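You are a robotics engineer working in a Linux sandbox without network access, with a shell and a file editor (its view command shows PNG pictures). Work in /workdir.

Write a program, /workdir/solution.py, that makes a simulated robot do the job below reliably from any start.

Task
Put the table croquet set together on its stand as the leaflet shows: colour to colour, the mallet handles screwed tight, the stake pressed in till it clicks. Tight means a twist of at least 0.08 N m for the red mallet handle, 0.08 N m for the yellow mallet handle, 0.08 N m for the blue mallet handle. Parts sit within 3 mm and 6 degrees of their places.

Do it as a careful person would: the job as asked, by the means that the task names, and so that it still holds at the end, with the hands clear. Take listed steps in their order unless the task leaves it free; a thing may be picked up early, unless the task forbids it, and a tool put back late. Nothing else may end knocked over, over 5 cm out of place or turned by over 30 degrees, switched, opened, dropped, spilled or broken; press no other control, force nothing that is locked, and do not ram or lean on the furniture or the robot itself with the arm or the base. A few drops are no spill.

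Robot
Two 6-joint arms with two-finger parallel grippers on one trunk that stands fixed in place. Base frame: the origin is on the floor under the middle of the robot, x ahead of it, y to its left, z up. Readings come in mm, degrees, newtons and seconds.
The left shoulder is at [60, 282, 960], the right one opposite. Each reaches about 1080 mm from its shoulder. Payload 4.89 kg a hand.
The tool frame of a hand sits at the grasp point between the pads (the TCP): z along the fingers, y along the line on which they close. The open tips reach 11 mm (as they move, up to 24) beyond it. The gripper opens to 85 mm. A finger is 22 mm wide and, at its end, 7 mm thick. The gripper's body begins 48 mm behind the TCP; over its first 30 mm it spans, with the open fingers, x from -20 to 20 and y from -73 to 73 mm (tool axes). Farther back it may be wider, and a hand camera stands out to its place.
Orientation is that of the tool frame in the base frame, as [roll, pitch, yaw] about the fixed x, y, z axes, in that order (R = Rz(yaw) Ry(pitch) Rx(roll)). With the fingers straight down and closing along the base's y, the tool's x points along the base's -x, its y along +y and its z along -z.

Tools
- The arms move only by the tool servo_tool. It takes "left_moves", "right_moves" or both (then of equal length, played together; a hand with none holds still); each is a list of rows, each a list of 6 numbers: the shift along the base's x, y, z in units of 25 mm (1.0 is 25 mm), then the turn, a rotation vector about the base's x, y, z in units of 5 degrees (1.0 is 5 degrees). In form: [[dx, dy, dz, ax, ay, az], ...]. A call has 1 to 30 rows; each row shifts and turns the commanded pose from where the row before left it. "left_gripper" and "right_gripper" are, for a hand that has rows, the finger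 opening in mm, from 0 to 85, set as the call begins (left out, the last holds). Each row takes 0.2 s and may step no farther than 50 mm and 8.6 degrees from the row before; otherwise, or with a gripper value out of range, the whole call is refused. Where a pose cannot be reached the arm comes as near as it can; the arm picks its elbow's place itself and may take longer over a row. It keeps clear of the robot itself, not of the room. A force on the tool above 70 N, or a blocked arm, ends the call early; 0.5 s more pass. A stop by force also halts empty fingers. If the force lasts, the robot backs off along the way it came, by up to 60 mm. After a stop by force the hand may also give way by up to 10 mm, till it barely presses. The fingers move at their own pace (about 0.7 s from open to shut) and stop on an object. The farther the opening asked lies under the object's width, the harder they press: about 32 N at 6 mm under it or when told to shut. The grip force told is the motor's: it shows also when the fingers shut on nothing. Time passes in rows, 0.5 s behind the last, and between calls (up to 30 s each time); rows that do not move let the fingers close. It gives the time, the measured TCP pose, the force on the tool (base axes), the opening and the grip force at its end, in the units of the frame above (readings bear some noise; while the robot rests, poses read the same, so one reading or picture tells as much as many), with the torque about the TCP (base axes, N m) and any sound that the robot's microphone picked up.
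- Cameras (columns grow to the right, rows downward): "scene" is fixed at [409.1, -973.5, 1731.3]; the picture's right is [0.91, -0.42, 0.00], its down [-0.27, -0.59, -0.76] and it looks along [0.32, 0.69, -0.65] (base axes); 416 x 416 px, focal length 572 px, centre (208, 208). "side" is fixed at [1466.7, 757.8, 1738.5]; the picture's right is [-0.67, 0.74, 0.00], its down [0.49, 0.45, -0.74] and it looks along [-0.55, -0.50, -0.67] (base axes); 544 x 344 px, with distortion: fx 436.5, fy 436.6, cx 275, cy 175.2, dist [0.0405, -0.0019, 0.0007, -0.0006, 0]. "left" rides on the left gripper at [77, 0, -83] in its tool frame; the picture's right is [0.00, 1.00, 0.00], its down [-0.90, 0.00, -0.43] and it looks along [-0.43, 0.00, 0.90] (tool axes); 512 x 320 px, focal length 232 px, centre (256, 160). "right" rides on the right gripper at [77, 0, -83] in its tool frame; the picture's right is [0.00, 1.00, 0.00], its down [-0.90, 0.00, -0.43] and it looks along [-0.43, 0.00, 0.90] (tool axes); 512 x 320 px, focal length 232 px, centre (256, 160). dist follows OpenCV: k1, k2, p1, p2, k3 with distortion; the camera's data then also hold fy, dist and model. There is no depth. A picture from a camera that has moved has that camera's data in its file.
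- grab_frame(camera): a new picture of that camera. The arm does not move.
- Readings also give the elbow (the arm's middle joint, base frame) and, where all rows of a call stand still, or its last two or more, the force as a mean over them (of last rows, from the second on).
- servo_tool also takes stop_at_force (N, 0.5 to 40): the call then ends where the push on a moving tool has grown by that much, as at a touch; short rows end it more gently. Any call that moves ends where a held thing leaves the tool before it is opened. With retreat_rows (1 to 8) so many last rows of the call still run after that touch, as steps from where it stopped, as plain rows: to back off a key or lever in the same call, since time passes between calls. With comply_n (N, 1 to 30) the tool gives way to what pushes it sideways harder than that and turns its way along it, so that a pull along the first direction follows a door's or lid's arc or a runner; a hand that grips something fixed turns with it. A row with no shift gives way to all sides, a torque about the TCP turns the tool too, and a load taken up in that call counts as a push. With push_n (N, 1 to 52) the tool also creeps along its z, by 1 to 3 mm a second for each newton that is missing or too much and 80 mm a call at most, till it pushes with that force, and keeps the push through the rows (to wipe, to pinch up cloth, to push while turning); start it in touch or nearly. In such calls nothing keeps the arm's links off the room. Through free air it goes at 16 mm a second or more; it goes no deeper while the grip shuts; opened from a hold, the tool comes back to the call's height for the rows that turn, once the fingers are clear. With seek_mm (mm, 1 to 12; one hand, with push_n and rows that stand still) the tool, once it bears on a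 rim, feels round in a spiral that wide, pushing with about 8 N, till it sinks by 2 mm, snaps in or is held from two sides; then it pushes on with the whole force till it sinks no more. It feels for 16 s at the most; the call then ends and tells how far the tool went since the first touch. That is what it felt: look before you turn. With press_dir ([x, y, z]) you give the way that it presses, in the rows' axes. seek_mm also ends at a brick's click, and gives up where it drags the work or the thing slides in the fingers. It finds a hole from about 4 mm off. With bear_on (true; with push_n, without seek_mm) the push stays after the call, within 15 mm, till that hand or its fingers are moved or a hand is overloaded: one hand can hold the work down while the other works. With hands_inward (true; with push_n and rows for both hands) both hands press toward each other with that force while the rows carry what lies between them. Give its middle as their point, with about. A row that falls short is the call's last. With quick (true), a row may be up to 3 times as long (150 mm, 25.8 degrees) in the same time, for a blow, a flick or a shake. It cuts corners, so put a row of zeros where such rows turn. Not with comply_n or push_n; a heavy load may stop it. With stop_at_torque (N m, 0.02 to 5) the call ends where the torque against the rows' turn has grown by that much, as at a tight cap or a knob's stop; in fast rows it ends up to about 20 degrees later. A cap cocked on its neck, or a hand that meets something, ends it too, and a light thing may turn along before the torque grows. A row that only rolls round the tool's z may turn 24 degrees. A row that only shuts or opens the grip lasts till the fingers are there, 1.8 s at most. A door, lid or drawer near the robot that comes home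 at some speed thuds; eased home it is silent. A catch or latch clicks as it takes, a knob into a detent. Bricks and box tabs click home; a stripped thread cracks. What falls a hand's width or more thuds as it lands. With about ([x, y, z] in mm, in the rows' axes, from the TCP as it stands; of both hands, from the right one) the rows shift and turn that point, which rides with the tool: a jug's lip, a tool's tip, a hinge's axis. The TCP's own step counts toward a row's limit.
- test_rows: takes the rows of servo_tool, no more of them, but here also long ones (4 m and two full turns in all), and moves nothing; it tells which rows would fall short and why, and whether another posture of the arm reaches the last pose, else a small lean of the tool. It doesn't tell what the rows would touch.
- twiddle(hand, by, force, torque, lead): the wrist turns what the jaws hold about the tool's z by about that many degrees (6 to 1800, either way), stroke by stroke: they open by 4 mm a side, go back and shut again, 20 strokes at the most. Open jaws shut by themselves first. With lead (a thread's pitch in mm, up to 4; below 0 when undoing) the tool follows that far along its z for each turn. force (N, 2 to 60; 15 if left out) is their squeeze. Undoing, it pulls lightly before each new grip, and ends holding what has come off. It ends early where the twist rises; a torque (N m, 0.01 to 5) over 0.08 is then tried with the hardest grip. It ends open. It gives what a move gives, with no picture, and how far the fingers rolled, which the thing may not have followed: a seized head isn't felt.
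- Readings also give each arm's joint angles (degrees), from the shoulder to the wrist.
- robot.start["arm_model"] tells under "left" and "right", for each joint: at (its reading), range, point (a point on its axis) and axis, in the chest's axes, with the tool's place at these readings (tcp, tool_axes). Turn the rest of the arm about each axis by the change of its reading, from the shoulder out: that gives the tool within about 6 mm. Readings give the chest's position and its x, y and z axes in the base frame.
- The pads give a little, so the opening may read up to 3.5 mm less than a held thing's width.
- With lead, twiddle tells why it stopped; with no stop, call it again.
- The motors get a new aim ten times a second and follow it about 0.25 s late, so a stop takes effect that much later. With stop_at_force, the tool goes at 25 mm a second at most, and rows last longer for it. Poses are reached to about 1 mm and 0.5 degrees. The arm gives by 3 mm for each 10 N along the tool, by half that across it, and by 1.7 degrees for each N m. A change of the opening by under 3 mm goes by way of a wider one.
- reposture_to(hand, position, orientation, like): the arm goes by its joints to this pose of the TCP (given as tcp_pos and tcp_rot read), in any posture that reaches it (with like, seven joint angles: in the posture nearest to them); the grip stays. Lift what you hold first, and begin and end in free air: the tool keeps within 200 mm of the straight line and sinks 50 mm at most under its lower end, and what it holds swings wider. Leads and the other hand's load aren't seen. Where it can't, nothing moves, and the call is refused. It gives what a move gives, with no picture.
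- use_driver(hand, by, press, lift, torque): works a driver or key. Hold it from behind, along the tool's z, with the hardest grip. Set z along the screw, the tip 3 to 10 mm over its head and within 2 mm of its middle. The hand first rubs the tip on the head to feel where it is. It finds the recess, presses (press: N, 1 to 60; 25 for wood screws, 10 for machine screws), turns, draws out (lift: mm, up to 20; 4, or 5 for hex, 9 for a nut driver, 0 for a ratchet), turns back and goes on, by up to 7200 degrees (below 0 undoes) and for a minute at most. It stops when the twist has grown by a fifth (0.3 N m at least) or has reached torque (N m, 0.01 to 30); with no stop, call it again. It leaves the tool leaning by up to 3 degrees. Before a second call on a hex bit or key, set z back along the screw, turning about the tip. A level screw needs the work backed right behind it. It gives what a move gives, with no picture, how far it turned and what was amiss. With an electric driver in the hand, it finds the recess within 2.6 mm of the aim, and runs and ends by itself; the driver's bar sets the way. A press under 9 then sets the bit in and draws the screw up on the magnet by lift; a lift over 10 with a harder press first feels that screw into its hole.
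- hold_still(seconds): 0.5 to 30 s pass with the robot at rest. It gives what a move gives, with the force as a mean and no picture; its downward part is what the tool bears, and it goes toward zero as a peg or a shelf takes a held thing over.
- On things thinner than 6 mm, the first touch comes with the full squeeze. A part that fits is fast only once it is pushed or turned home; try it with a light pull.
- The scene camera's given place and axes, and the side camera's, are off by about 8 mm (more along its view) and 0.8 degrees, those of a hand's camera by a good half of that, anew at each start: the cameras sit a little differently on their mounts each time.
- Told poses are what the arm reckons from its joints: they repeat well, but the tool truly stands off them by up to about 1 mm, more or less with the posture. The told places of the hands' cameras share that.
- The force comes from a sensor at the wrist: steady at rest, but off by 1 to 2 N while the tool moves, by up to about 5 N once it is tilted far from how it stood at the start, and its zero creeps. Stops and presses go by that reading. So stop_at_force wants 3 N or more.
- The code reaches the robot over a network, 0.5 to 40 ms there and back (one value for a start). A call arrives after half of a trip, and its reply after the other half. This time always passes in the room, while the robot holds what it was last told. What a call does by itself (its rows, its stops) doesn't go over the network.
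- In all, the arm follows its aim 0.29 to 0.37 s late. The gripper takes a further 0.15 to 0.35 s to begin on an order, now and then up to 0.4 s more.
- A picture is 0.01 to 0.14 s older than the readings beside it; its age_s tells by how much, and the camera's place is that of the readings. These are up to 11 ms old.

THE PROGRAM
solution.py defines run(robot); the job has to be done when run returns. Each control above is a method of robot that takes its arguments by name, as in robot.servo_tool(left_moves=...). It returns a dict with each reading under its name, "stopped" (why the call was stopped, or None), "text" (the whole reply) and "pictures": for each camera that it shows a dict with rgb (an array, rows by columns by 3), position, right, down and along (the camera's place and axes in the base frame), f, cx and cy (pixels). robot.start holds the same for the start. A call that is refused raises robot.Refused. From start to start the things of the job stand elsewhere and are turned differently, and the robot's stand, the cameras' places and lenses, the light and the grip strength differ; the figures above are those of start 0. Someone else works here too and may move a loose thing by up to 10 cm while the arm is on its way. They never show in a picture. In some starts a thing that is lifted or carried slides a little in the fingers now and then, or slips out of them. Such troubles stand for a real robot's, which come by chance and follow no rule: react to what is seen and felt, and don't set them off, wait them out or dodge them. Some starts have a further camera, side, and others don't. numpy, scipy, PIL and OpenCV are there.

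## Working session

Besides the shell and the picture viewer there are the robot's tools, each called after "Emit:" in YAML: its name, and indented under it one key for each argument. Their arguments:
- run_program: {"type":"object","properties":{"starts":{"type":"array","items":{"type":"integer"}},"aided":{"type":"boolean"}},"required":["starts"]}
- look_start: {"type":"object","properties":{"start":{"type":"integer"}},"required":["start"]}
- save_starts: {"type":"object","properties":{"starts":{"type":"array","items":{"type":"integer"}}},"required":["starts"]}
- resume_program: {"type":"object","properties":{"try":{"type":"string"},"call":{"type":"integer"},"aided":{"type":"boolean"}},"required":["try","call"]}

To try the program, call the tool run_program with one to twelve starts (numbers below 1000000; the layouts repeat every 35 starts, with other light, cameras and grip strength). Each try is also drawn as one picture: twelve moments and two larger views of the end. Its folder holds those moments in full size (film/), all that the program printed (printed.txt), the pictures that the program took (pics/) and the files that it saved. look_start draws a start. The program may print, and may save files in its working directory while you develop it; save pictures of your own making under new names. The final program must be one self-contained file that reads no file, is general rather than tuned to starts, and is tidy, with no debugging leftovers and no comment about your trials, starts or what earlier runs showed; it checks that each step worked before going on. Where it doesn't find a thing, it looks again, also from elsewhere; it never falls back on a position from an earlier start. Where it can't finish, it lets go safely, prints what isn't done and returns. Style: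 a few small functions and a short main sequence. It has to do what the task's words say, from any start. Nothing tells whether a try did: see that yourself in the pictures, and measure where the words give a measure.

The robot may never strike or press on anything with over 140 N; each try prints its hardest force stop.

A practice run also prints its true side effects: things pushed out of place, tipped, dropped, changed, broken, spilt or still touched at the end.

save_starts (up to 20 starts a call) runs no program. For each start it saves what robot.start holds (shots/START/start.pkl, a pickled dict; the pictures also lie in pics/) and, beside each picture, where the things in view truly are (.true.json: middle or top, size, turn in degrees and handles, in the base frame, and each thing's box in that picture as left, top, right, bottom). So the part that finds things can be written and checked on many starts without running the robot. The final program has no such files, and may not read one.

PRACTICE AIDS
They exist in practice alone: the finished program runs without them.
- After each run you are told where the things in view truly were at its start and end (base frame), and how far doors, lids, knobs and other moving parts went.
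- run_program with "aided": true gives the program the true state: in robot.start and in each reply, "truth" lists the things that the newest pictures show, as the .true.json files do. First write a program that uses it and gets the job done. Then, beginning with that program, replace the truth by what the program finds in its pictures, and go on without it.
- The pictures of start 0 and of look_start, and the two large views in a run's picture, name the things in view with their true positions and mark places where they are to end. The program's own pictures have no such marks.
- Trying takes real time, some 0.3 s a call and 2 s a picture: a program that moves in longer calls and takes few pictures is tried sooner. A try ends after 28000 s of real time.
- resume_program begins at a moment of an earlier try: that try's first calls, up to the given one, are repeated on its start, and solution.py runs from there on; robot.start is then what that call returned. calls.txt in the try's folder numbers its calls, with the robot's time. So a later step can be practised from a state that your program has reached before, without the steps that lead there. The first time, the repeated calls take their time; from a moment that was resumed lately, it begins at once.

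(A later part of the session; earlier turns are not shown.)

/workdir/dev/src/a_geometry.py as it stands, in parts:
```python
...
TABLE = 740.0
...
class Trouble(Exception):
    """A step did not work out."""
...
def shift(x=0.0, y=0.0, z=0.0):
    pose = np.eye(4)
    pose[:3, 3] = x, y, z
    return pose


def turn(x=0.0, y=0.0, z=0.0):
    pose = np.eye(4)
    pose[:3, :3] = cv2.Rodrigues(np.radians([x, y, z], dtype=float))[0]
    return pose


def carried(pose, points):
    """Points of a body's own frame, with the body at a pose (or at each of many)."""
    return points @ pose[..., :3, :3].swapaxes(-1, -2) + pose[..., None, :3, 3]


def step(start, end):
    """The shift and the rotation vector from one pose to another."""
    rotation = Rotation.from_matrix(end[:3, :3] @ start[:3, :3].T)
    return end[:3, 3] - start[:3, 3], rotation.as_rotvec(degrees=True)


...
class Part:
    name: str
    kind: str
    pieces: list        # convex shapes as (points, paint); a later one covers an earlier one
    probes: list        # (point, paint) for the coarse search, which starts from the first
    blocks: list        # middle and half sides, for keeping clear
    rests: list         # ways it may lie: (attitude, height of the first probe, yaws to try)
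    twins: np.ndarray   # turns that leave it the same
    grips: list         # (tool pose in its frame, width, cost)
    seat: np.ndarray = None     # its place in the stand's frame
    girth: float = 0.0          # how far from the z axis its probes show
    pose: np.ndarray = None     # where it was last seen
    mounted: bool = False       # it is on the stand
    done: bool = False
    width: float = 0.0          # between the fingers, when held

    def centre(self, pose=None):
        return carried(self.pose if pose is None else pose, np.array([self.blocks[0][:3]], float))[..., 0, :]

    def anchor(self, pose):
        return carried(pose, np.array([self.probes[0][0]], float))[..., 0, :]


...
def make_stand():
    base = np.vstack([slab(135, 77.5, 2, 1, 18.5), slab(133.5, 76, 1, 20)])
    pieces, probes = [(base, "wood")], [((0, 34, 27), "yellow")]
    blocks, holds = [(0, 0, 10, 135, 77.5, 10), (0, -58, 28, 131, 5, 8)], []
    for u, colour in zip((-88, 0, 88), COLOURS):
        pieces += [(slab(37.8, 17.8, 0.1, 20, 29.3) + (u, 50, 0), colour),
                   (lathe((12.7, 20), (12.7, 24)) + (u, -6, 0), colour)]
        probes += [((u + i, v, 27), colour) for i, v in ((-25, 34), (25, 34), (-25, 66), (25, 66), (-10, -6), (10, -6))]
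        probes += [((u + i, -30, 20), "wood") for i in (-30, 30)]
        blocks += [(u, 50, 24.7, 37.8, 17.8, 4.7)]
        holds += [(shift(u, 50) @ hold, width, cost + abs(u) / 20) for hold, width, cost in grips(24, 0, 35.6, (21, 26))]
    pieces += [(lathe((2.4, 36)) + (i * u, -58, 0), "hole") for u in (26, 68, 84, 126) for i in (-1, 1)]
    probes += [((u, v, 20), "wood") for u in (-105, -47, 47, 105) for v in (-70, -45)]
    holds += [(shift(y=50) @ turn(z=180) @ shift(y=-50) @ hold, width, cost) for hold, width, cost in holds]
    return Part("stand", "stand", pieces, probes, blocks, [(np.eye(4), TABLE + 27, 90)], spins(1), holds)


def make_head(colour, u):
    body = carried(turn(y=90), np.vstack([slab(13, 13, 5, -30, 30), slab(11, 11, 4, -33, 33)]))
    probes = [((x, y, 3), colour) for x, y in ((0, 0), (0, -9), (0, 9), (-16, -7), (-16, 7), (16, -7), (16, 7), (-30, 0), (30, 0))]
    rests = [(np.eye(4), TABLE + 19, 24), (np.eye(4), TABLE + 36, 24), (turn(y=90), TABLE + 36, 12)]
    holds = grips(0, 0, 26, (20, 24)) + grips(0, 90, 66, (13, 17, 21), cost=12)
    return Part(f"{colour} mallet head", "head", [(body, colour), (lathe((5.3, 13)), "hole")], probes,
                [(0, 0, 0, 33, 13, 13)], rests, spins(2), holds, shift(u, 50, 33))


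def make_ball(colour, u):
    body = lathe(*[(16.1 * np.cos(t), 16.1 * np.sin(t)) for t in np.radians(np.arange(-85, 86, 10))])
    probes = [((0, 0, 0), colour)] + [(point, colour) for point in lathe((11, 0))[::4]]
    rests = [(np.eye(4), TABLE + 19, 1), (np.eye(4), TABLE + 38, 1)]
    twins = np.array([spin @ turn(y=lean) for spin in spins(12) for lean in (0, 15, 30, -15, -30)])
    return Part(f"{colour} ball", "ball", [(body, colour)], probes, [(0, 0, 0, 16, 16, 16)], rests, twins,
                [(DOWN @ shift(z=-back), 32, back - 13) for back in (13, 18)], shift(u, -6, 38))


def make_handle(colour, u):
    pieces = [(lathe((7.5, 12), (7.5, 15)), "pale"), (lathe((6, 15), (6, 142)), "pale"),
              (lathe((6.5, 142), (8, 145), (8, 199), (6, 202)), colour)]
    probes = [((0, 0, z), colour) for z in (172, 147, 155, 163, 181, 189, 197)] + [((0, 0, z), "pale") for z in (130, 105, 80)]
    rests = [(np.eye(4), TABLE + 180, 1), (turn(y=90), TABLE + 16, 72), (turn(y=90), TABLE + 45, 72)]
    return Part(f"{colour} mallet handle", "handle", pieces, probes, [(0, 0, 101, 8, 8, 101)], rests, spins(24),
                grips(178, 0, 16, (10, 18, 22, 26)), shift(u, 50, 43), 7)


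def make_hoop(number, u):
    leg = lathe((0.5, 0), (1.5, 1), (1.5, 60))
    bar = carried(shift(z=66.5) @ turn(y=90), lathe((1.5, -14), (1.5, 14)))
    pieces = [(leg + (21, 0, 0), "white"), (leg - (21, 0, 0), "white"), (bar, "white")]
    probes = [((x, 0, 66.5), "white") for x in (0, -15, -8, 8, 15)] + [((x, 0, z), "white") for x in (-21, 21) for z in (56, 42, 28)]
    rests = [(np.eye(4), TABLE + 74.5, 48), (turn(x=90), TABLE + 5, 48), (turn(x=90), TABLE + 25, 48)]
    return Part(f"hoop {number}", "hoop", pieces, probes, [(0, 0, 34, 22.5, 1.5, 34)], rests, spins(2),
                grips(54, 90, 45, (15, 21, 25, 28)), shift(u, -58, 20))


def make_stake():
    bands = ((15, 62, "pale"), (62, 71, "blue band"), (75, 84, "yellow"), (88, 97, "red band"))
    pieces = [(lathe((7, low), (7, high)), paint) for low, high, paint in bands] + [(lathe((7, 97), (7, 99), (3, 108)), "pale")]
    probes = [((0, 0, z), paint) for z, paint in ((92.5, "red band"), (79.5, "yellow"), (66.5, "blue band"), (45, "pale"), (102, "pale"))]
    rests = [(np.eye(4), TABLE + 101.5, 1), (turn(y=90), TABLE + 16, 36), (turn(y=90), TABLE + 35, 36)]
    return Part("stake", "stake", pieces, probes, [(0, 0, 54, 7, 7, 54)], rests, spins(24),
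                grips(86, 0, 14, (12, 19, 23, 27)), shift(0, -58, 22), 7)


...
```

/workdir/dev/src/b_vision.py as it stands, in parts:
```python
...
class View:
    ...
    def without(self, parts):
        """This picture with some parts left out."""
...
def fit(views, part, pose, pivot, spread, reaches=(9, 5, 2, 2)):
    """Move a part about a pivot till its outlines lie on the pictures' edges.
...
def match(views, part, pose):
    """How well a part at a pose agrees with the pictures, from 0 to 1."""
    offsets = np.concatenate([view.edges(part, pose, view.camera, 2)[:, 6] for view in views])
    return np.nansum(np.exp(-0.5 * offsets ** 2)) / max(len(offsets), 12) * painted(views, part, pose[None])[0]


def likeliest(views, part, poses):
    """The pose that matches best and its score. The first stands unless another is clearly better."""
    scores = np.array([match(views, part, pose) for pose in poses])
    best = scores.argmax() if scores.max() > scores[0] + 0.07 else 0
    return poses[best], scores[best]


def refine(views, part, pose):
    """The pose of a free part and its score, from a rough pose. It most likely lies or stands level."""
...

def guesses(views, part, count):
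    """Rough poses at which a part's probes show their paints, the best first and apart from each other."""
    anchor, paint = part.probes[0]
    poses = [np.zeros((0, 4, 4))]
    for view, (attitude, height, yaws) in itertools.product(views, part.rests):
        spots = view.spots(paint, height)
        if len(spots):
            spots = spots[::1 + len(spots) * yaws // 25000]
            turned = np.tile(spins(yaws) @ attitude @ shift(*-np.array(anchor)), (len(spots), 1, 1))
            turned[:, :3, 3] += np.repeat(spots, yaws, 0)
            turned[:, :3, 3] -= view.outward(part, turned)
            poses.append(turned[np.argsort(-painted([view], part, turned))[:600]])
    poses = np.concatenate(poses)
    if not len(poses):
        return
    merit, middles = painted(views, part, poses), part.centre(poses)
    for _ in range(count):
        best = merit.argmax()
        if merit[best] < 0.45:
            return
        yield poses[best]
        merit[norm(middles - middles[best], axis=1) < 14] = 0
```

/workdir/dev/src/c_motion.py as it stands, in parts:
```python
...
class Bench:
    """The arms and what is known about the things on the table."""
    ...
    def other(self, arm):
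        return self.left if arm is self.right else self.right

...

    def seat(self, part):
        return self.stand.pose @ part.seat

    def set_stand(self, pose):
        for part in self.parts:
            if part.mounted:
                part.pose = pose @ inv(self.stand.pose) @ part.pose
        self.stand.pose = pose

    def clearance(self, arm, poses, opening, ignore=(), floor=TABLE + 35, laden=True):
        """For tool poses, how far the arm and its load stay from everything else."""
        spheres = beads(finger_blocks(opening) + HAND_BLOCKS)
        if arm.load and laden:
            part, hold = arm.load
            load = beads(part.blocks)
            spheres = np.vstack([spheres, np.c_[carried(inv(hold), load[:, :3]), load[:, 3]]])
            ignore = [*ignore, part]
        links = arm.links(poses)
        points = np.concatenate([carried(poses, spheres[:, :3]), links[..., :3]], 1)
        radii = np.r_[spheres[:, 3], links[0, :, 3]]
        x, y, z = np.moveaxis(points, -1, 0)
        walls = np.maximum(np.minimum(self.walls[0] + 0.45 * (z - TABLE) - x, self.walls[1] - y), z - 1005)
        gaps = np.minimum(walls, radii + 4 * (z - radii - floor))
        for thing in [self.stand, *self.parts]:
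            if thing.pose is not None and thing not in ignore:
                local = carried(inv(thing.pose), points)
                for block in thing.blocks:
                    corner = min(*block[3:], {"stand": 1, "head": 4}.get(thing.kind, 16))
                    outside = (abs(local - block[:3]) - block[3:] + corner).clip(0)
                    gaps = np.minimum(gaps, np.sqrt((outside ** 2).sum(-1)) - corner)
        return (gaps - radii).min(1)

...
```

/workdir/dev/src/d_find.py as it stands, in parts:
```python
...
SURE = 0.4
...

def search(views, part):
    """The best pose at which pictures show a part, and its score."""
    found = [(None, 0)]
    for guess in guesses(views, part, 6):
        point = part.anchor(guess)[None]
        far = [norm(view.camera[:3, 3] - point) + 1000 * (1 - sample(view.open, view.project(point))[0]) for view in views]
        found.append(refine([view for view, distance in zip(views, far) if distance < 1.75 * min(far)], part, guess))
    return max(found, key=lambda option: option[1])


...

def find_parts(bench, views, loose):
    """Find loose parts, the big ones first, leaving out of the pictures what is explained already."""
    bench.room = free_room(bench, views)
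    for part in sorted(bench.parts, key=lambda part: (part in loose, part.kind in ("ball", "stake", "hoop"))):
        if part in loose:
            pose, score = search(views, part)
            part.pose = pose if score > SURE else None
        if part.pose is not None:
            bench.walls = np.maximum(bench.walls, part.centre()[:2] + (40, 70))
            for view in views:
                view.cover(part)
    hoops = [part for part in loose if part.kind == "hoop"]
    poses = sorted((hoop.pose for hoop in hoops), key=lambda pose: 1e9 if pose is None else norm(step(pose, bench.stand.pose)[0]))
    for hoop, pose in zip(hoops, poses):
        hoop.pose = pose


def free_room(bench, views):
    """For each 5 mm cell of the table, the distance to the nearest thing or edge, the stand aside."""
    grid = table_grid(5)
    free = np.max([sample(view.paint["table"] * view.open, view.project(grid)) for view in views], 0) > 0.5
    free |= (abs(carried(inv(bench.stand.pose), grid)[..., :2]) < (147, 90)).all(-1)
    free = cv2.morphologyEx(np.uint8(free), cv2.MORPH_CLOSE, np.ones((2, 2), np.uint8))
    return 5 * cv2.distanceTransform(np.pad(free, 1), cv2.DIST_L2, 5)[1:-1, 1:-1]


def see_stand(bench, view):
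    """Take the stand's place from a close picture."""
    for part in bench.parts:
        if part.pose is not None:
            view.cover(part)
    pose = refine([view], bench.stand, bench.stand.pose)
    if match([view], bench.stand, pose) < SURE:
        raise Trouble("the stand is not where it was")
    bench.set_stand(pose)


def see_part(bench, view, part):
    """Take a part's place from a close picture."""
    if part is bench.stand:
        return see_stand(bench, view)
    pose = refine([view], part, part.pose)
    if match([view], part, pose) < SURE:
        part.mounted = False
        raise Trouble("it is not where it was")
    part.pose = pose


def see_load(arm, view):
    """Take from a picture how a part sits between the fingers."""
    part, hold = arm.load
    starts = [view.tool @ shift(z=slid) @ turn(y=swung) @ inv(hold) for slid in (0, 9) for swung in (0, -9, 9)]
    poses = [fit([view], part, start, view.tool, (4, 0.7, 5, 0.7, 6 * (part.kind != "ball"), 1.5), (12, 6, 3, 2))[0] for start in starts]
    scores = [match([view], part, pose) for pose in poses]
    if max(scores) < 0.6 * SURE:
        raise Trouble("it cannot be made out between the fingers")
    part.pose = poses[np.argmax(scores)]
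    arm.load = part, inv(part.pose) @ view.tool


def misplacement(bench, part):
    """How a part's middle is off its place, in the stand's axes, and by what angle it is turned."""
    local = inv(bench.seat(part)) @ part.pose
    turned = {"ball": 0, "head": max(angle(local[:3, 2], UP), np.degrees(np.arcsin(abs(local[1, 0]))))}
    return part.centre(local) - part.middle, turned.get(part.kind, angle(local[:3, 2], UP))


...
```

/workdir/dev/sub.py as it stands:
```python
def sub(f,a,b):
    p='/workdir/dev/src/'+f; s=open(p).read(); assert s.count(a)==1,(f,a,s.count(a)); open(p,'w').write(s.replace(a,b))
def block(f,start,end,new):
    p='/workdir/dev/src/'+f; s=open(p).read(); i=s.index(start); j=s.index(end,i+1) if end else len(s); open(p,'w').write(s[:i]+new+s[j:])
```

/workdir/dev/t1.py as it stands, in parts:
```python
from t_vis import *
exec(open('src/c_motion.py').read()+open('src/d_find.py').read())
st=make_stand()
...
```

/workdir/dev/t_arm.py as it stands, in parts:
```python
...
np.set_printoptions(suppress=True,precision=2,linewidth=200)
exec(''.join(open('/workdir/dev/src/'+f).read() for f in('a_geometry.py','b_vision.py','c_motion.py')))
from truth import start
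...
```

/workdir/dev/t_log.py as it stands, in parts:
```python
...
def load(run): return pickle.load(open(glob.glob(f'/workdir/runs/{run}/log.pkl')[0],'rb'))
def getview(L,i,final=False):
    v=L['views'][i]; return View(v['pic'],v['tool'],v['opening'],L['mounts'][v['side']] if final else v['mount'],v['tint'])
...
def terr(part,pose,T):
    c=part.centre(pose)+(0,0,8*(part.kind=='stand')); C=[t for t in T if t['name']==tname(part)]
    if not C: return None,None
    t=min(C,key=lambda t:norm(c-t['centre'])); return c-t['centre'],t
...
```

```bash
cd /workdir/dev; python3 - <<'EOF'
from sub import *
sub('a_geometry.py','rests = [(np.eye(4), TABLE + 19, 24), (np.eye(4), TABLE + 36, 24), (turn(y=90), TABLE + 36, 12)]','rests = [(np.eye(4), 19, 24), (turn(y=90), 36, 12)]')
sub('a_geometry.py','    rests = [(np.eye(4), TABLE + 19, 1), (np.eye(4), TABLE + 38, 1)]\n','')
sub('a_geometry.py','[(0, 0, 0, 16, 16, 16)], rests, twins','[(0, 0, 0, 16, 16, 16)], [(np.eye(4), 20, 1)], twins')
sub('a_geometry.py','[(np.eye(4), TABLE + 180, 1), (turn(y=90), TABLE + 16, 72), (turn(y=90), TABLE + 45, 72)]','[(np.eye(4), 180, 1), (turn(y=90), 14, 72)]')
sub('a_geometry.py','[(np.eye(4), TABLE + 74.5, 48), (turn(x=90), TABLE + 5, 48), (turn(x=90), TABLE + 25, 48)]','[(np.eye(4), 74.5, 48), (turn(x=90), 7, 48)]')
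sub('a_geometry.py','[(np.eye(4), TABLE + 101.5, 1), (turn(y=90), TABLE + 16, 36), (turn(y=90), TABLE + 35, 36)]','[(np.eye(4), 101.5, 1), (turn(y=90), 13, 36)]')
sub('a_geometry.py','[(np.eye(4), TABLE + 27, 90)]','[(np.eye(4), 27, 90)]')
sub('a_geometry.py','(attitude, height of the first probe, yaws to try)','(attitude, height of the first probe over the table, yaws to try)')
sub('b_vision.py','def guesses(views, part, count):','def guesses(views, part, stand, count=6):')
sub('b_vision.py','''        spots = view.spots(paint, height)
''','''        spots = view.spots(paint, TABLE + height)
        if stand is not None:
            raised = view.spots(paint, TABLE + height + 18)
            spots = np.vstack([spots[~over(stand, spots)], raised[over(stand, raised)]])
''')
sub('b_vision.py','def guesses(','''def over(stand, points, margin=0):
    return (abs(carried(inv(stand), points)[..., :2]) < np.add((135, 77.5), margin)).all(-1)


def guesses(''')
sub('d_find.py','def search(views, part):','def search(views, part, stand=None):')
sub('d_find.py','guesses(views, part, 6)','guesses(views, part, stand)')
sub('d_find.py','(abs(carried(inv(bench.stand.pose), grid)[..., :2]) < (147, 90)).all(-1)','over(bench.stand.pose, grid, 12)')
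block('d_find.py','def find_parts','def free_room','''def find_parts(bench, views, loose):
    """Find loose parts, the big ones first, leaving out of the pictures what is explained already."""
    bench.room = free_room(bench, views)
    for part in loose:
        part.pose = None
    views = [view.without(bench.known()) for view in views]
    for part in sorted(loose, key=lambda part: part.kind in ("ball", "stake", "hoop")):
        pose, score = search(views, part, bench.stand.pose)
        if score > SURE:
            part.pose = pose
            bench.walls = np.maximum(bench.walls, part.centre()[:2] + (40, 70))
            views = [view.without([part]) for view in views]
    hoops = [part for part in loose if part.kind == "hoop"]
    poses = sorted((hoop.pose for hoop in hoops), key=lambda pose: 1e9 if pose is None else norm(step(pose, bench.stand.pose)[0]))
    for hoop, pose in zip(hoops, poses):
        hoop.pose = pose


''')
sub('c_motion.py','    def seat(self','''    def known(self):
        return [part for part in self.parts if part.pose is not None]

    def seat(self''')
sub('c_motion.py','''        for thing in [self.stand, *self.parts]:
''','''        for thing in [self.stand, *self.known()]:
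''')
block('d_find.py','def see_stand',None,'''def see_stand(bench, view):
    """Take the stand's place from a close picture."""
    pose, score = refine([view.without(bench.known())], bench.stand, bench.stand.pose)
    if score < SURE:
        raise Trouble("the stand is not where it was")
    bench.set_stand(pose)


def see_loose(bench, view, part):
    """Take a loose part's place from a close picture."""
    pose, score = refine([view], part, part.pose)
    if score < 0.6:
        view = view.without([other for other in bench.known() if other is not part])
        pose, score = max((pose, score), search([view], part, bench.stand.pose), key=lambda option: option[1])
    if score < SURE:
        raise Trouble("it is not where it was")
    part.pose = pose


def see_load(arm, view):
    """Take from a picture how a part sits between the fingers. Most likely it has not slid."""
    part, hold = arm.load
    pinch, pose = view.tool @ shift(z=10), view.tool @ inv(hold)
    turns = {"ball": np.zeros(3), "hoop": np.array([0.3, 1, 3])}.get(part.kind, np.array([0.3, 1, 0.7]))
    poses = [fit([view], part, pose, pinch, (1, 0.4, 1, *turns), (4, 2, 2))[0]]
    for slid, swung in itertools.product((0, 9), (0, -8, 8) if turns.any() else (0,)):
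        start = pinch @ shift(z=slid) @ turn(y=swung) @ inv(pinch) @ pose
        poses.append(fit([view], part, start, pinch, (2, 0.4, 4, *turns * (1, 4, 2)), (10, 5, 2, 2))[0])
    part.pose, score = likeliest([view], part, poses)
    if score < 0.3:
        raise Trouble("it cannot be made out between the fingers")
    arm.load = part, inv(part.pose) @ view.tool


def in_seat(bench, views, part):
    """The pose and score of a part in its seat, moved only as the seat lets it."""
    snug = (0.5, 0.5, 0.5, 0.3, 0.3, 0.5)
    ways = {"handle": [(shift(z=-9), snug, 3), (shift(), (0.5, 0.5, 1, 2, 2, 0), 12)],
            "hoop": [(turn(x=lean), (0.5, 0.5, 0.5, 4, 0.5, 0.5), 5) for lean in (0, -5, 5)],
            "stake": [(shift(), snug, 3), (shift(z=8), (0.5, 0.5, 3, 1, 1, 0), 6)]}.get(part.kind, [(shift(), snug, 2)])
    seat = bench.seat(part)
    views = [view.without([other for other in bench.known() if other is not part and
                           norm(other.centre() - view.camera[:3, 3]) < norm(part.centre(seat) - view.camera[:3, 3])]) for view in views]
    return likeliest(views, part, [fit(views, part, seat @ start, seat, spread, (reach, 2, 2))[0] for start, spread, reach in ways])
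''')
EOF
cat > t5.py <<'EOF'
from t_log import *
from truth import start
class R: start=start(0)
def bench_at(L,i):
    b=Bench(R); Rr=L['views'][i]
    for p in [b.stand,*b.parts]: p.pose=Rr['poses'][p.name]
    return b
def true_bench(L,i):
    """bench with the stand fitted and only really mounted parts known"""
    b=bench_at(L,i); T=L['views'][i]['truth']; st=[t for t in T if t['name']=='croquet stand']
    if not st or b.stand.pose is None: return None
    S=shift(*st[0]['centre'][:2],740)@turn(z=st[0]['yaw']); b.stand.pose=S
    for p in b.parts:
        e,t=terr(p,S@p.seat,T); p.mounted=e is not None and norm(e[:2])<4.5 and abs(e[2])<(11 if p.kind=='handle' else 3); p.t=t
        p.pose=S@p.seat@shift(z=-e[2]*(p.kind=='handle')) if p.mounted else None; p.e=e
    return b
if __name__=='__main__':
    L=load(sys.argv[1]); res={}; ss=[]
    for i,Rr in enumerate(L['views']):
        if Rr['tool'][2,3]>1075 or Rr['load']: continue
        b=true_bench(L,i)
        if b is None: continue
        v=getview(L,i)
        near=[p for p in b.parts if norm((b.seat(p)[:3,3]-v.tool[:3,3])[:2])<30]
        if not near: continue
        pose,sc=refine([v.without(b.known())],b.stand,b.stand.pose); ss.append(round(sc,2)); b.set_stand(pose)
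        for p in b.parts:
            if norm((b.seat(p)[:3,3]-v.tool[:3,3])[:2])>100: continue
            pose,sc=in_seat(b,[v],p); loc=inv(b.seat(p))@pose
            x='%.2f'%sc
            if p.mounted and p.kind=='hoop': x+='(%.1f/%d)'%(np.degrees(loc[1,2]),p.t['tilt'])
            if p.mounted and p.kind=='handle': x+='(z%.0f/%.0f)'%(loc[2,3],-p.e[2])
            if p.mounted and p in near or not p.mounted: res.setdefault((p.kind,p.mounted),[]).append(x)
    print('stand',ss)
    for k,x in sorted(res.items()): print(k,' '.join(x if k[1] else sorted(x)[-8:]))
EOF
python3 t5.py 021_start41
cat > t6.py <<'EOF'
from t5 import *
L=load(sys.argv[1]); prev=None
for i,Rr in enumerate(L['views']):
    if not Rr['load']: prev=None; continue
    b=bench_at(L,i); v=getview(L,i); a=b.left; p=[q for q in b.parts if q.name==Rr['load'][0]][0]
    a.load=(p,prev if prev is not None else Rr['load'][1]); h0=a.load[1]
    try: see_load(a,v)
    except Trouble as e: print(i,e); continue
    prev=a.load[1]; e,t=terr(p,p.pose,Rr['truth']); pose,sc=refine([v.without(b.known())],b.stand,b.stand.pose); es,_=terr(b.stand,pose,Rr['truth'])
    d=inv(h0)@prev
    if e is not None and es is not None: print(i,p.name[:10],'%.2f'%match([v],p,p.pose),'rel err',e-es,'change',*step(np.eye(4),d),'dyaw %.1f'%((np.degrees(np.arctan2(p.pose[1,0],p.pose[0,0]))-t['yaw']+90)%180-90) if p.kind in('head','hoop') else '','stand %.2f'%sc)
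EOF
python3 t6.py 021_start41
```

```text
stand [0.57, 0.58, 0.41, 0.45, 0.81, 0.85, 0.82, 0.81, 0.82, 0.82, 0.82, 0.83, 0.79, 0.83, 0.78, 0.83, 0.81, 0.85, 0.8, 0.81, 0.74, 0.79, 0.8, 0.91, 0.79, 0.76, 0.79, 0.79, 0.8, 0.79, 0.78, 0.75, 0.77, 0.77, 0.76]
('ball', False) 0.07 0.08 0.08 0.08 0.08 0.10 0.13 0.14
('ball', True) 0.92 0.88 0.93
('handle', False) 0.01 0.02 0.02 0.02 0.02 0.03 0.04 0.07
('handle', True) 0.81(z-0/-0) 0.77(z-0/-0) 0.75(z-9/-9) 0.79(z-0/-0) 0.78(z-0/-0) 0.72(z-9/-9) 0.71(z-9/-9) 0.71(z-9/-9)
('head', False) 0.08 0.08 0.08 0.09 0.13 0.13 0.15 0.16
('head', True) 0.56 0.68 0.70 0.66 0.69 0.54 0.56 0.53 0.64 0.64 0.58 0.63 0.58 0.54 0.59 0.52 0.67 0.22 0.44 0.46 0.54 0.40 0.41 0.38 0.36 0.40
('hoop', False) 0.00 0.00 0.00 0.00 0.00 0.01 0.01 0.10
('hoop', True) 0.82(3.8/5) 0.85(3.8/5)
('stake', False) 0.00 0.00 0.01 0.01 0.02 0.03 0.06
23 red mallet 0.63 rel err [ 0.3 -0.8 -2.3] change [-0.3  0.2  0.6] [-0.  -0.2  0.2] dyaw -0.1 stand 0.76
24 red mallet 0.62 rel err [ 0.2 -0.2 -1.6] change [ 0.  -0.   0.6] [-0.  -0.1  0.1] dyaw -0.1 stand 0.75
34 red mallet 0.59 rel err [-5.2 -1.6  5.5] change [-0.5  0.  -0.2] [-0.  -0.2  0.1] dyaw -0.3 stand 0.89
35 red mallet 0.74 rel err [-0.4 -0.4  0.5] change [-3.6 -0.1 -4.7] [ 0.  19.5 -0. ] dyaw -0.4 stand 0.94
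36 red mallet 0.76 rel err [ 0.3 -0.6  0.5] change [ 0.  -0.2 -0. ] [0.  0.3 0.1] dyaw -0.3 stand 0.80
66 yellow mal 0.62 rel err [ 0.6 -0.7 -0.6] change [-0.2  0.3  0.7] [-0.   0.9 -0.1] dyaw -0.2 stand 0.83
67 yellow mal 0.67 rel err [0.6 0.1 0.1] change [-0.5  0.2  0. ] [-0.   0.3  0.2] dyaw 0.1 stand 0.82
99 yellow mal 0.56 rel err [-0.4  0.6  0.8] change [ 0.2  0.1 -0.6] [0.  0.  0.1] dyaw 0.9 stand 0.82
100 yellow mal 0.68 rel err [-0.5  1.7  3. ] change [0.8 0.1 2.8] [-0.  -4.8  0.5] dyaw 1.3 stand 0.82
110 blue malle 0.64 rel err [ 0.1  0.4 -1.9] change [0.1 0.  0.8] [0.  0.7 0.1] dyaw -0.0 stand 0.82
111 blue malle 0.63 rel err [ 0.3  0.8 -2.4] change [-0.3  0.1  0.2] [0.  0.  0.1] dyaw 0.7 stand 0.79
139 red ball 0.85 rel err [ 1.4 -0.2 -1.2] change [0.4 0.1 0.6] [ 0. -0. -0.]  stand 0.78
140 red ball 0.78 rel err [ 1.2  0.2 -0.9] change [0.2 0.3 0.3] [ 0. -0. -0.]  stand 0.73
143 yellow bal 0.86 rel err [ 1.1 -0.3 -1.5] change [ 0.2 -0.2  0.5] [ 0. -0. -0.]  stand 0.74
144 yellow bal 0.88 rel err [ 1.  -0.3 -0.8] change [-0.2 -0.2  0.3] [ 0.  0. -0.]  stand 0.62
145 yellow bal 0.86 rel err [ 0.8  0.4 -0.2] change [-0.2  0.1  0.2] [ 0.  0. -0.]  stand 0.67
148 blue ball 0.97 rel err [ 0.6 -0.5 -1. ] change [0.2 0.  0.7] [-0.  0.  0.]  stand 0.81
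149 blue ball 0.83 rel err [ 0.8 -0.7 -1.2] change [0.3 0.1 0.2] [0. 0. 0.]  stand 0.79
152 red mallet 0.66 rel err [ 1.   1.7 -1.9] change [0.7 0.1 0.4] [-0.  -0.4  0. ]  stand 0.82
153 red mallet 0.65 rel err [ 1.6  1.  -1.2] change [0.4 0.  0.2] [-0.  -0.3  0. ]  stand 0.81
223 yellow mal 0.70 rel err [ 1.3  0.6 -1.4] change [ 0.4 -0.2 -0.1] [ 0.1 -0.3  0. ]  stand 0.77
224 yellow mal 0.70 rel err [ 0.7  0.6 -1.9] change [ 0.5 -0.2  0.1] [ 0.1 -0.2  0. ]  stand 0.78
229 blue malle 0.75 rel err [ 1.7  0.9 -1.8] change [0.6 0.1 0. ] [0.1 0.6 0. ]  stand 0.71
230 blue malle 0.78 rel err [ 2.1  1.1 -1.8] change [-0.  -0.1 -0.2] [0.1 0.3 0. ]  stand 0.71
231 blue malle 0.79 rel err [ 2.2  1.1 -1.4] change [ 0.2 -0.1  0.1] [ 0. -0.  0.]  stand 0.71
244 hoop 1 0.78 rel err [-1.5  0.5 -0.6] change [ 0.1 -0.1 -0.4] [0.  0.5 0.8] dyaw -0.0 stand 0.57
245 hoop 1 0.77 rel err [-0.7  0.5 -0.4] change [ 0.1 -0.  -0. ] [-0.   0.1 -0.5] dyaw -0.4 stand 0.52
249 hoop 1 0.86 rel err [-1.4  0.6 -1.1] change [ 0.8 -0.1 -0.3] [-0.5 -0.8  8.1] dyaw -0.4 stand 0.60
250 hoop 1 0.85 rel err [-1.1  0.7 -0.9] change [0.1 0.2 0.2] [0.  0.  0.2] dyaw -0.6 stand 0.53
251 hoop 1 0.77 rel err [-0.7  0.8 -1.7] change [ 0. -0. -0.] [ 0.  -0.2  1.1] dyaw 0.5 stand 0.52
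255 hoop 1 0.70 rel err [ 0.7  1.5 -3.5] change [-0.3  0.2  0. ] [-0.1 -0.3  2.2] dyaw -4.1 stand 0.60
256 hoop 1 0.81 rel err [-0.2  0.7 -3.2] change [0.1 0.2 0.4] [-0.1 -0.1  1.8] dyaw -2.9 stand 0.55
260 hoop 1 0.63 rel err [ 0.1  0.8 -3.7] change [-0.1  0.1 -0.1] [0.  0.3 2.3] dyaw -2.7 stand 0.58
261 hoop 1 0.77 rel err [-0.1  0.9 -3.3] change [-0.   0.3  0.4] [-0.1  0.   0.2] dyaw -1.9 stand 0.55
276 hoop 2 0.84 rel err [-0.8 -0.5 -1. ] change [-0.3  0.3 -0.4] [-0.1  0.4 -0. ] dyaw 0.5 stand 0.57
277 hoop 2 0.88 rel err [-1.4 -0.6 -0.3] change [-0.   0.2 -0. ] [-0.1  0.  -0.3] dyaw 0.2 stand 0.53
280 hoop 3 0.85 rel err [-1.5  1.  -0.4] change [-0.   0.1 -0.3] [ 0.   0.6 -0.7] dyaw -0.8 stand 0.61
281 hoop 3 0.88 rel err [-1.4  0.7 -0.8] change [0.1 0.  0.1] [ 0.1  0.2 -0.3] dyaw -0.6 stand 0.51
285 hoop 3 0.89 rel err [-1.4  0.7  0. ] change [0.3 0.2 0.1] [-0.  -0.1 -0.1] dyaw -0.3 stand 0.57
286 hoop 3 0.81 rel err [-1.  0.  0.] change [-0.1  0.  -0.1] [-0.  -0.2  0. ] dyaw -0.3 stand 0.55
290 hoop 3 0.91 rel err [-1.3  0.5 -0.5] change [ 0.4 -0.   0.4] [ 0.  -0.2  0.1] dyaw -0.5 stand 0.59
291 hoop 3 0.83 rel err [-1.1  0.2 -0.2] change [-0.4  0.2 -0.3] [-0.1 -0.1 -0.3] dyaw -0.3 stand 0.55
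```

```bash
cd /workdir/dev; ls -la . src; wc -l src/*; cat src/a_geometry.py
```

```text
.:
total 124
drwxr-xr-x 4 agent agent 4096 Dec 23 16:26 .
drwxr-xr-x 8 agent agent 4096 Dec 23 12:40 ..
drwxr-xr-x 2 agent agent 4096 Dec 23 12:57 __pycache__
-rw-r--r-- 1 agent agent  272 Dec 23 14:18 build.py
-rwxr-xr-x 1 agent agent  308 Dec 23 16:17 lg.sh
-rw-r--r-- 1 agent agent 3700 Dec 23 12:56 lib.py
-rw-r--r-- 1 agent agent 1098 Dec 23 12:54 m1.py
-rw-r--r-- 1 agent agent 1599 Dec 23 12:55 m2.py
-rw-r--r-- 1 agent agent 1135 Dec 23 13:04 m3.py
-rw-r--r-- 1 agent agent 1222 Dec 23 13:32 m4.py
-rw-r--r-- 1 agent agent 1221 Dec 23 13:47 m5.py
-rw-r--r-- 1 agent agent 1433 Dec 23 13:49 m6.py
-rw-r--r-- 1 agent agent  207 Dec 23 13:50 m7.py
-rw-r--r-- 1 agent agent  786 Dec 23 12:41 mont.py
drwxr-xr-x 2 agent agent 4096 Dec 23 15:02 src
-rw-r--r-- 1 agent agent  303 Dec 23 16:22 sub.py
-rw-r--r-- 1 agent agent  463 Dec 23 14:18 t1.py
-rw-r--r-- 1 agent agent 1545 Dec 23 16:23 t2.py
-rw-r--r-- 1 agent agent 1746 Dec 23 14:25 t3.py
-rw-r--r-- 1 agent agent 1147 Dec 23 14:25 t4.py
-rw-r--r-- 1 agent agent 1795 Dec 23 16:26 t5.py
-rw-r--r-- 1 agent agent  801 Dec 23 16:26 t6.py
-rw-r--r-- 1 agent agent  877 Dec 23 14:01 t_arm.py
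-rw-r--r-- 1 agent agent 2102 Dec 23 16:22 t_log.py
-rw-r--r-- 1 agent agent 1676 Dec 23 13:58 t_vis.py
-rw-r--r-- 1 agent agent 2290 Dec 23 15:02 tail_job.py
-rw-r--r-- 1 agent agent 2549 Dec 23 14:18 tail_log.py
-rw-r--r-- 1 agent agent  449 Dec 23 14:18 tail_survey.py
-rw-r--r-- 1 agent agent  338 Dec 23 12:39 truth.py
-rw-r--r-- 1 agent agent 4351 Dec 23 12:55 vis.py

src:
total 72
drwxr-xr-x 2 agent agent  4096 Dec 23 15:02 .
drwxr-xr-x 4 agent agent  4096 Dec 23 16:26 ..
-rw-r--r-- 1 agent agent  9088 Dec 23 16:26 a_geometry.py
-rw-r--r-- 1 agent agent 13328 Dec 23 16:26 b_vision.py
-rw-r--r-- 1 agent agent 13184 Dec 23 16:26 c_motion.py
-rw-r--r-- 1 agent agent  6368 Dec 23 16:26 d_find.py
-rw-r--r-- 1 agent agent 11296 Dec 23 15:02 e_job.py
  197 src/a_geometry.py
  247 src/b_vision.py
  260 src/c_motion.py
  132 src/d_find.py
  252 src/e_job.py
 1088 total
"""Put the table croquet set together on its stand, in the order of the leaflet.

Lengths are in mm and angles in degrees. A pose is a 4 x 4 matrix in the base frame.
Things are found by fitting the outlines of their shapes to the hand cameras' pictures.
"""
import copy
import itertools
import re
from dataclasses import dataclass

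import cv2
import numpy as np
from numpy.linalg import inv, norm
from scipy.spatial.transform import Rotation

TABLE = 740.0
WORK_AREA = np.array([[570, -680], [1090, 680]])
COLOURS = ("red", "yellow", "blue")


class Trouble(Exception):
    """A step did not work out."""


# ------------------------------------------------------------------ geometry

def shift(x=0.0, y=0.0, z=0.0):
    pose = np.eye(4)
    pose[:3, 3] = x, y, z
    return pose


def turn(x=0.0, y=0.0, z=0.0):
    pose = np.eye(4)
    pose[:3, :3] = cv2.Rodrigues(np.radians([x, y, z], dtype=float))[0]
    return pose


def carried(pose, points):
    """Points of a body's own frame, with the body at a pose (or at each of many)."""
    return points @ pose[..., :3, :3].swapaxes(-1, -2) + pose[..., None, :3, 3]


def step(start, end):
    """The shift and the rotation vector from one pose to another."""
    rotation = Rotation.from_matrix(end[:3, :3] @ start[:3, :3].T)
    return end[:3, 3] - start[:3, 3], rotation.as_rotvec(degrees=True)


def angle(a, b):
    """The angle between unit vectors."""
    return np.degrees(np.arccos(np.clip((a * b).sum(-1), -1, 1)))


def spins(count):
    return np.array([turn(z=360 * i / count) for i in range(count)])


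def lathe(*profile):
    """Points on a body that is round about z, from pairs of radius and height."""
    return np.vstack([carried(spins(32), np.array([[r, 0, z]]))[:, 0] for r, z in profile])


def slab(a, b, corner, *heights):
    """Points on a rectangle with round corners and half sides a and b, at some heights."""
    arc = np.radians([0, 30, 60, 90])
    return np.array([[i * (a - corner + corner * np.cos(t)), j * (b - corner + corner * np.sin(t)), z]
                     for i in (-1, 1) for j in (-1, 1) for t in arc for z in heights])


def beads(blocks):
    """Spheres (x, y, z, radius) that fill blocks given as middle and half sides."""
    spheres = []
    for block in blocks:
        radius = min(block[3:])
        lines = [c + np.linspace(radius - h, h - radius, 1 + int(np.ceil(2 * (h - radius) / max(radius, 6))))
                 for c, h in zip(block[:3], block[3:])]
        spheres += [(*point, radius) for point in itertools.product(*lines)]
    return np.array(spheres)


UP = np.array([0, 0, 1.0])
DOWN = turn(y=180)


# ------------------------------------------------------------------ the parts

@dataclass(eq=False)
class Part:
    name: str
    kind: str
    pieces: list        # convex shapes as (points, paint); a later one covers an earlier one
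    probes: list        # (point, paint) for the coarse search, which starts from the first
    blocks: list        # middle and half sides, for keeping clear
    rests: list         # ways it may lie: (attitude, height of the first probe over the table, yaws to try)
    twins: np.ndarray   # turns that leave it the same
    grips: list         # (tool pose in its frame, width, cost)
    seat: np.ndarray = None     # its place in the stand's frame
    girth: float = 0.0          # how far from the z axis its probes show
    pose: np.ndarray = None     # where it was last seen
    mounted: bool = False       # it is on the stand
    done: bool = False
    width: float = 0.0          # between the fingers, when held

    def centre(self, pose=None):
        return carried(self.pose if pose is None else pose, np.array([self.blocks[0][:3]], float))[..., 0, :]

    def anchor(self, pose):
        return carried(pose, np.array([self.probes[0][0]], float))[..., 0, :]


def grips(height, yaw, width, backs, cost=0):
    """Holds on a point of the z axis; a positive lean brings the camera on top."""
    return [(shift(z=height) @ turn(z=yaw) @ DOWN @ turn(y=lean) @ shift(z=-back), width, cost + 2 * i + abs(lean) / 15)
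            for lean in range(-30, 91, 15) for i, back in enumerate(backs)]


def make_stand():
    base = np.vstack([slab(135, 77.5, 2, 1, 18.5), slab(133.5, 76, 1, 20)])
    pieces, probes = [(base, "wood")], [((0, 34, 27), "yellow")]
    blocks, holds = [(0, 0, 10, 135, 77.5, 10), (0, -58, 28, 131, 5, 8)], []
    for u, colour in zip((-88, 0, 88), COLOURS):
        pieces += [(slab(37.8, 17.8, 0.1, 20, 29.3) + (u, 50, 0), colour),
                   (lathe((12.7, 20), (12.7, 24)) + (u, -6, 0), colour)]
        probes += [((u + i, v, 27), colour) for i, v in ((-25, 34), (25, 34), (-25, 66), (25, 66), (-10, -6), (10, -6))]
        probes += [((u + i, -30, 20), "wood") for i in (-30, 30)]
        blocks += [(u, 50, 24.7, 37.8, 17.8, 4.7)]
        holds += [(shift(u, 50) @ hold, width, cost + abs(u) / 20) for hold, width, cost in grips(24, 0, 35.6, (21, 26))]
    pieces += [(lathe((2.4, 36)) + (i * u, -58, 0), "hole") for u in (26, 68, 84, 126) for i in (-1, 1)]
    probes += [((u, v, 20), "wood") for u in (-105, -47, 47, 105) for v in (-70, -45)]
    holds += [(shift(y=50) @ turn(z=180) @ shift(y=-50) @ hold, width, cost) for hold, width, cost in holds]
    return Part("stand", "stand", pieces, probes, blocks, [(np.eye(4), 27, 90)], spins(1), holds)


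def make_head(colour, u):
    body = carried(turn(y=90), np.vstack([slab(13, 13, 5, -30, 30), slab(11, 11, 4, -33, 33)]))
    probes = [((x, y, 3), colour) for x, y in ((0, 0), (0, -9), (0, 9), (-16, -7), (-16, 7), (16, -7), (16, 7), (-30, 0), (30, 0))]
    rests = [(np.eye(4), 19, 24), (turn(y=90), 36, 12)]
    holds = grips(0, 0, 26, (20, 24)) + grips(0, 90, 66, (13, 17, 21), cost=12)
    return Part(f"{colour} mallet head", "head", [(body, colour), (lathe((5.3, 13)), "hole")], probes,
                [(0, 0, 0, 33, 13, 13)], rests, spins(2), holds, shift(u, 50, 33))


def make_ball(colour, u):
    body = lathe(*[(16.1 * np.cos(t), 16.1 * np.sin(t)) for t in np.radians(np.arange(-85, 86, 10))])
    probes = [((0, 0, 0), colour)] + [(point, colour) for point in lathe((11, 0))[::4]]
    twins = np.array([spin @ turn(y=lean) for spin in spins(12) for lean in (0, 15, 30, -15, -30)])
    return Part(f"{colour} ball", "ball", [(body, colour)], probes, [(0, 0, 0, 16, 16, 16)], [(np.eye(4), 20, 1)], twins,
                [(DOWN @ shift(z=-back), 32, back - 13) for back in (13, 18)], shift(u, -6, 38))


def make_handle(colour, u):
    pieces = [(lathe((7.5, 12), (7.5, 15)), "pale"), (lathe((6, 15), (6, 142)), "pale"),
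              (lathe((6.5, 142), (8, 145), (8, 199), (6, 202)), colour)]
    probes = [((0, 0, z), colour) for z in (172, 147, 155, 163, 181, 189, 197)] + [((0, 0, z), "pale") for z in (130, 105, 80)]
    rests = [(np.eye(4), 180, 1), (turn(y=90), 14, 72)]
    return Part(f"{colour} mallet handle", "handle", pieces, probes, [(0, 0, 101, 8, 8, 101)], rests, spins(24),
                grips(178, 0, 16, (10, 18, 22, 26)), shift(u, 50, 43), 7)


def make_hoop(number, u):
    leg = lathe((0.5, 0), (1.5, 1), (1.5, 60))
    bar = carried(shift(z=66.5) @ turn(y=90), lathe((1.5, -14), (1.5, 14)))
    pieces = [(leg + (21, 0, 0), "white"), (leg - (21, 0, 0), "white"), (bar, "white")]
    probes = [((x, 0, 66.5), "white") for x in (0, -15, -8, 8, 15)] + [((x, 0, z), "white") for x in (-21, 21) for z in (56, 42, 28)]
    rests = [(np.eye(4), 74.5, 48), (turn(x=90), 7, 48)]
    return Part(f"hoop {number}", "hoop", pieces, probes, [(0, 0, 34, 22.5, 1.5, 34)], rests, spins(2),
                grips(54, 90, 45, (15, 21, 25, 28)), shift(u, -58, 20))


def make_stake():
    bands = ((15, 62, "pale"), (62, 71, "blue band"), (75, 84, "yellow"), (88, 97, "red band"))
    pieces = [(lathe((7, low), (7, high)), paint) for low, high, paint in bands] + [(lathe((7, 97), (7, 99), (3, 108)), "pale")]
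    probes = [((0, 0, z), paint) for z, paint in ((92.5, "red band"), (79.5, "yellow"), (66.5, "blue band"), (45, "pale"), (102, "pale"))]
    rests = [(np.eye(4), 101.5, 1), (turn(y=90), 13, 36)]
    return Part("stake", "stake", pieces, probes, [(0, 0, 54, 7, 7, 54)], rests, spins(24),
                grips(86, 0, 14, (12, 19, 23, 27)), shift(0, -58, 22), 7)


def make_parts():
    """The parts, in the order of the leaflet's steps."""
    parts = [make(colour, u) for make in (make_head, make_ball, make_handle) for colour, u in zip(COLOURS, (-88, 0, 88))]
    return parts + [make_hoop(i + 1, u) for i, u in enumerate((-105, -47, 47, 105))] + [make_stake()]


def finger_blocks(opening):
    """Both fingers in the tool frame; their tips swing forward as they close."""
    tip = 24.3 - 57 * (1 - np.sqrt(1 - (opening / 114 - 0.105) ** 2))
    inner = opening / 2
    return [block for s in (-1, 1) for block in (
        (0, s * (inner + 3.6), tip - 19, 11, 3.6, 19),
        (0, s * (inner + 7), tip - 29, 11, 7, 14),
        (0, s * (inner + 14), tip - 57, 14, 14, 14))]


HAND_BLOCKS = [(0, 0, -70, 22, 62, 22), (0, 0, -150, 42, 42, 70), (52, 0, -108, 30, 14, 14), (82, 0, -93, 27, 27, 27)]
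```

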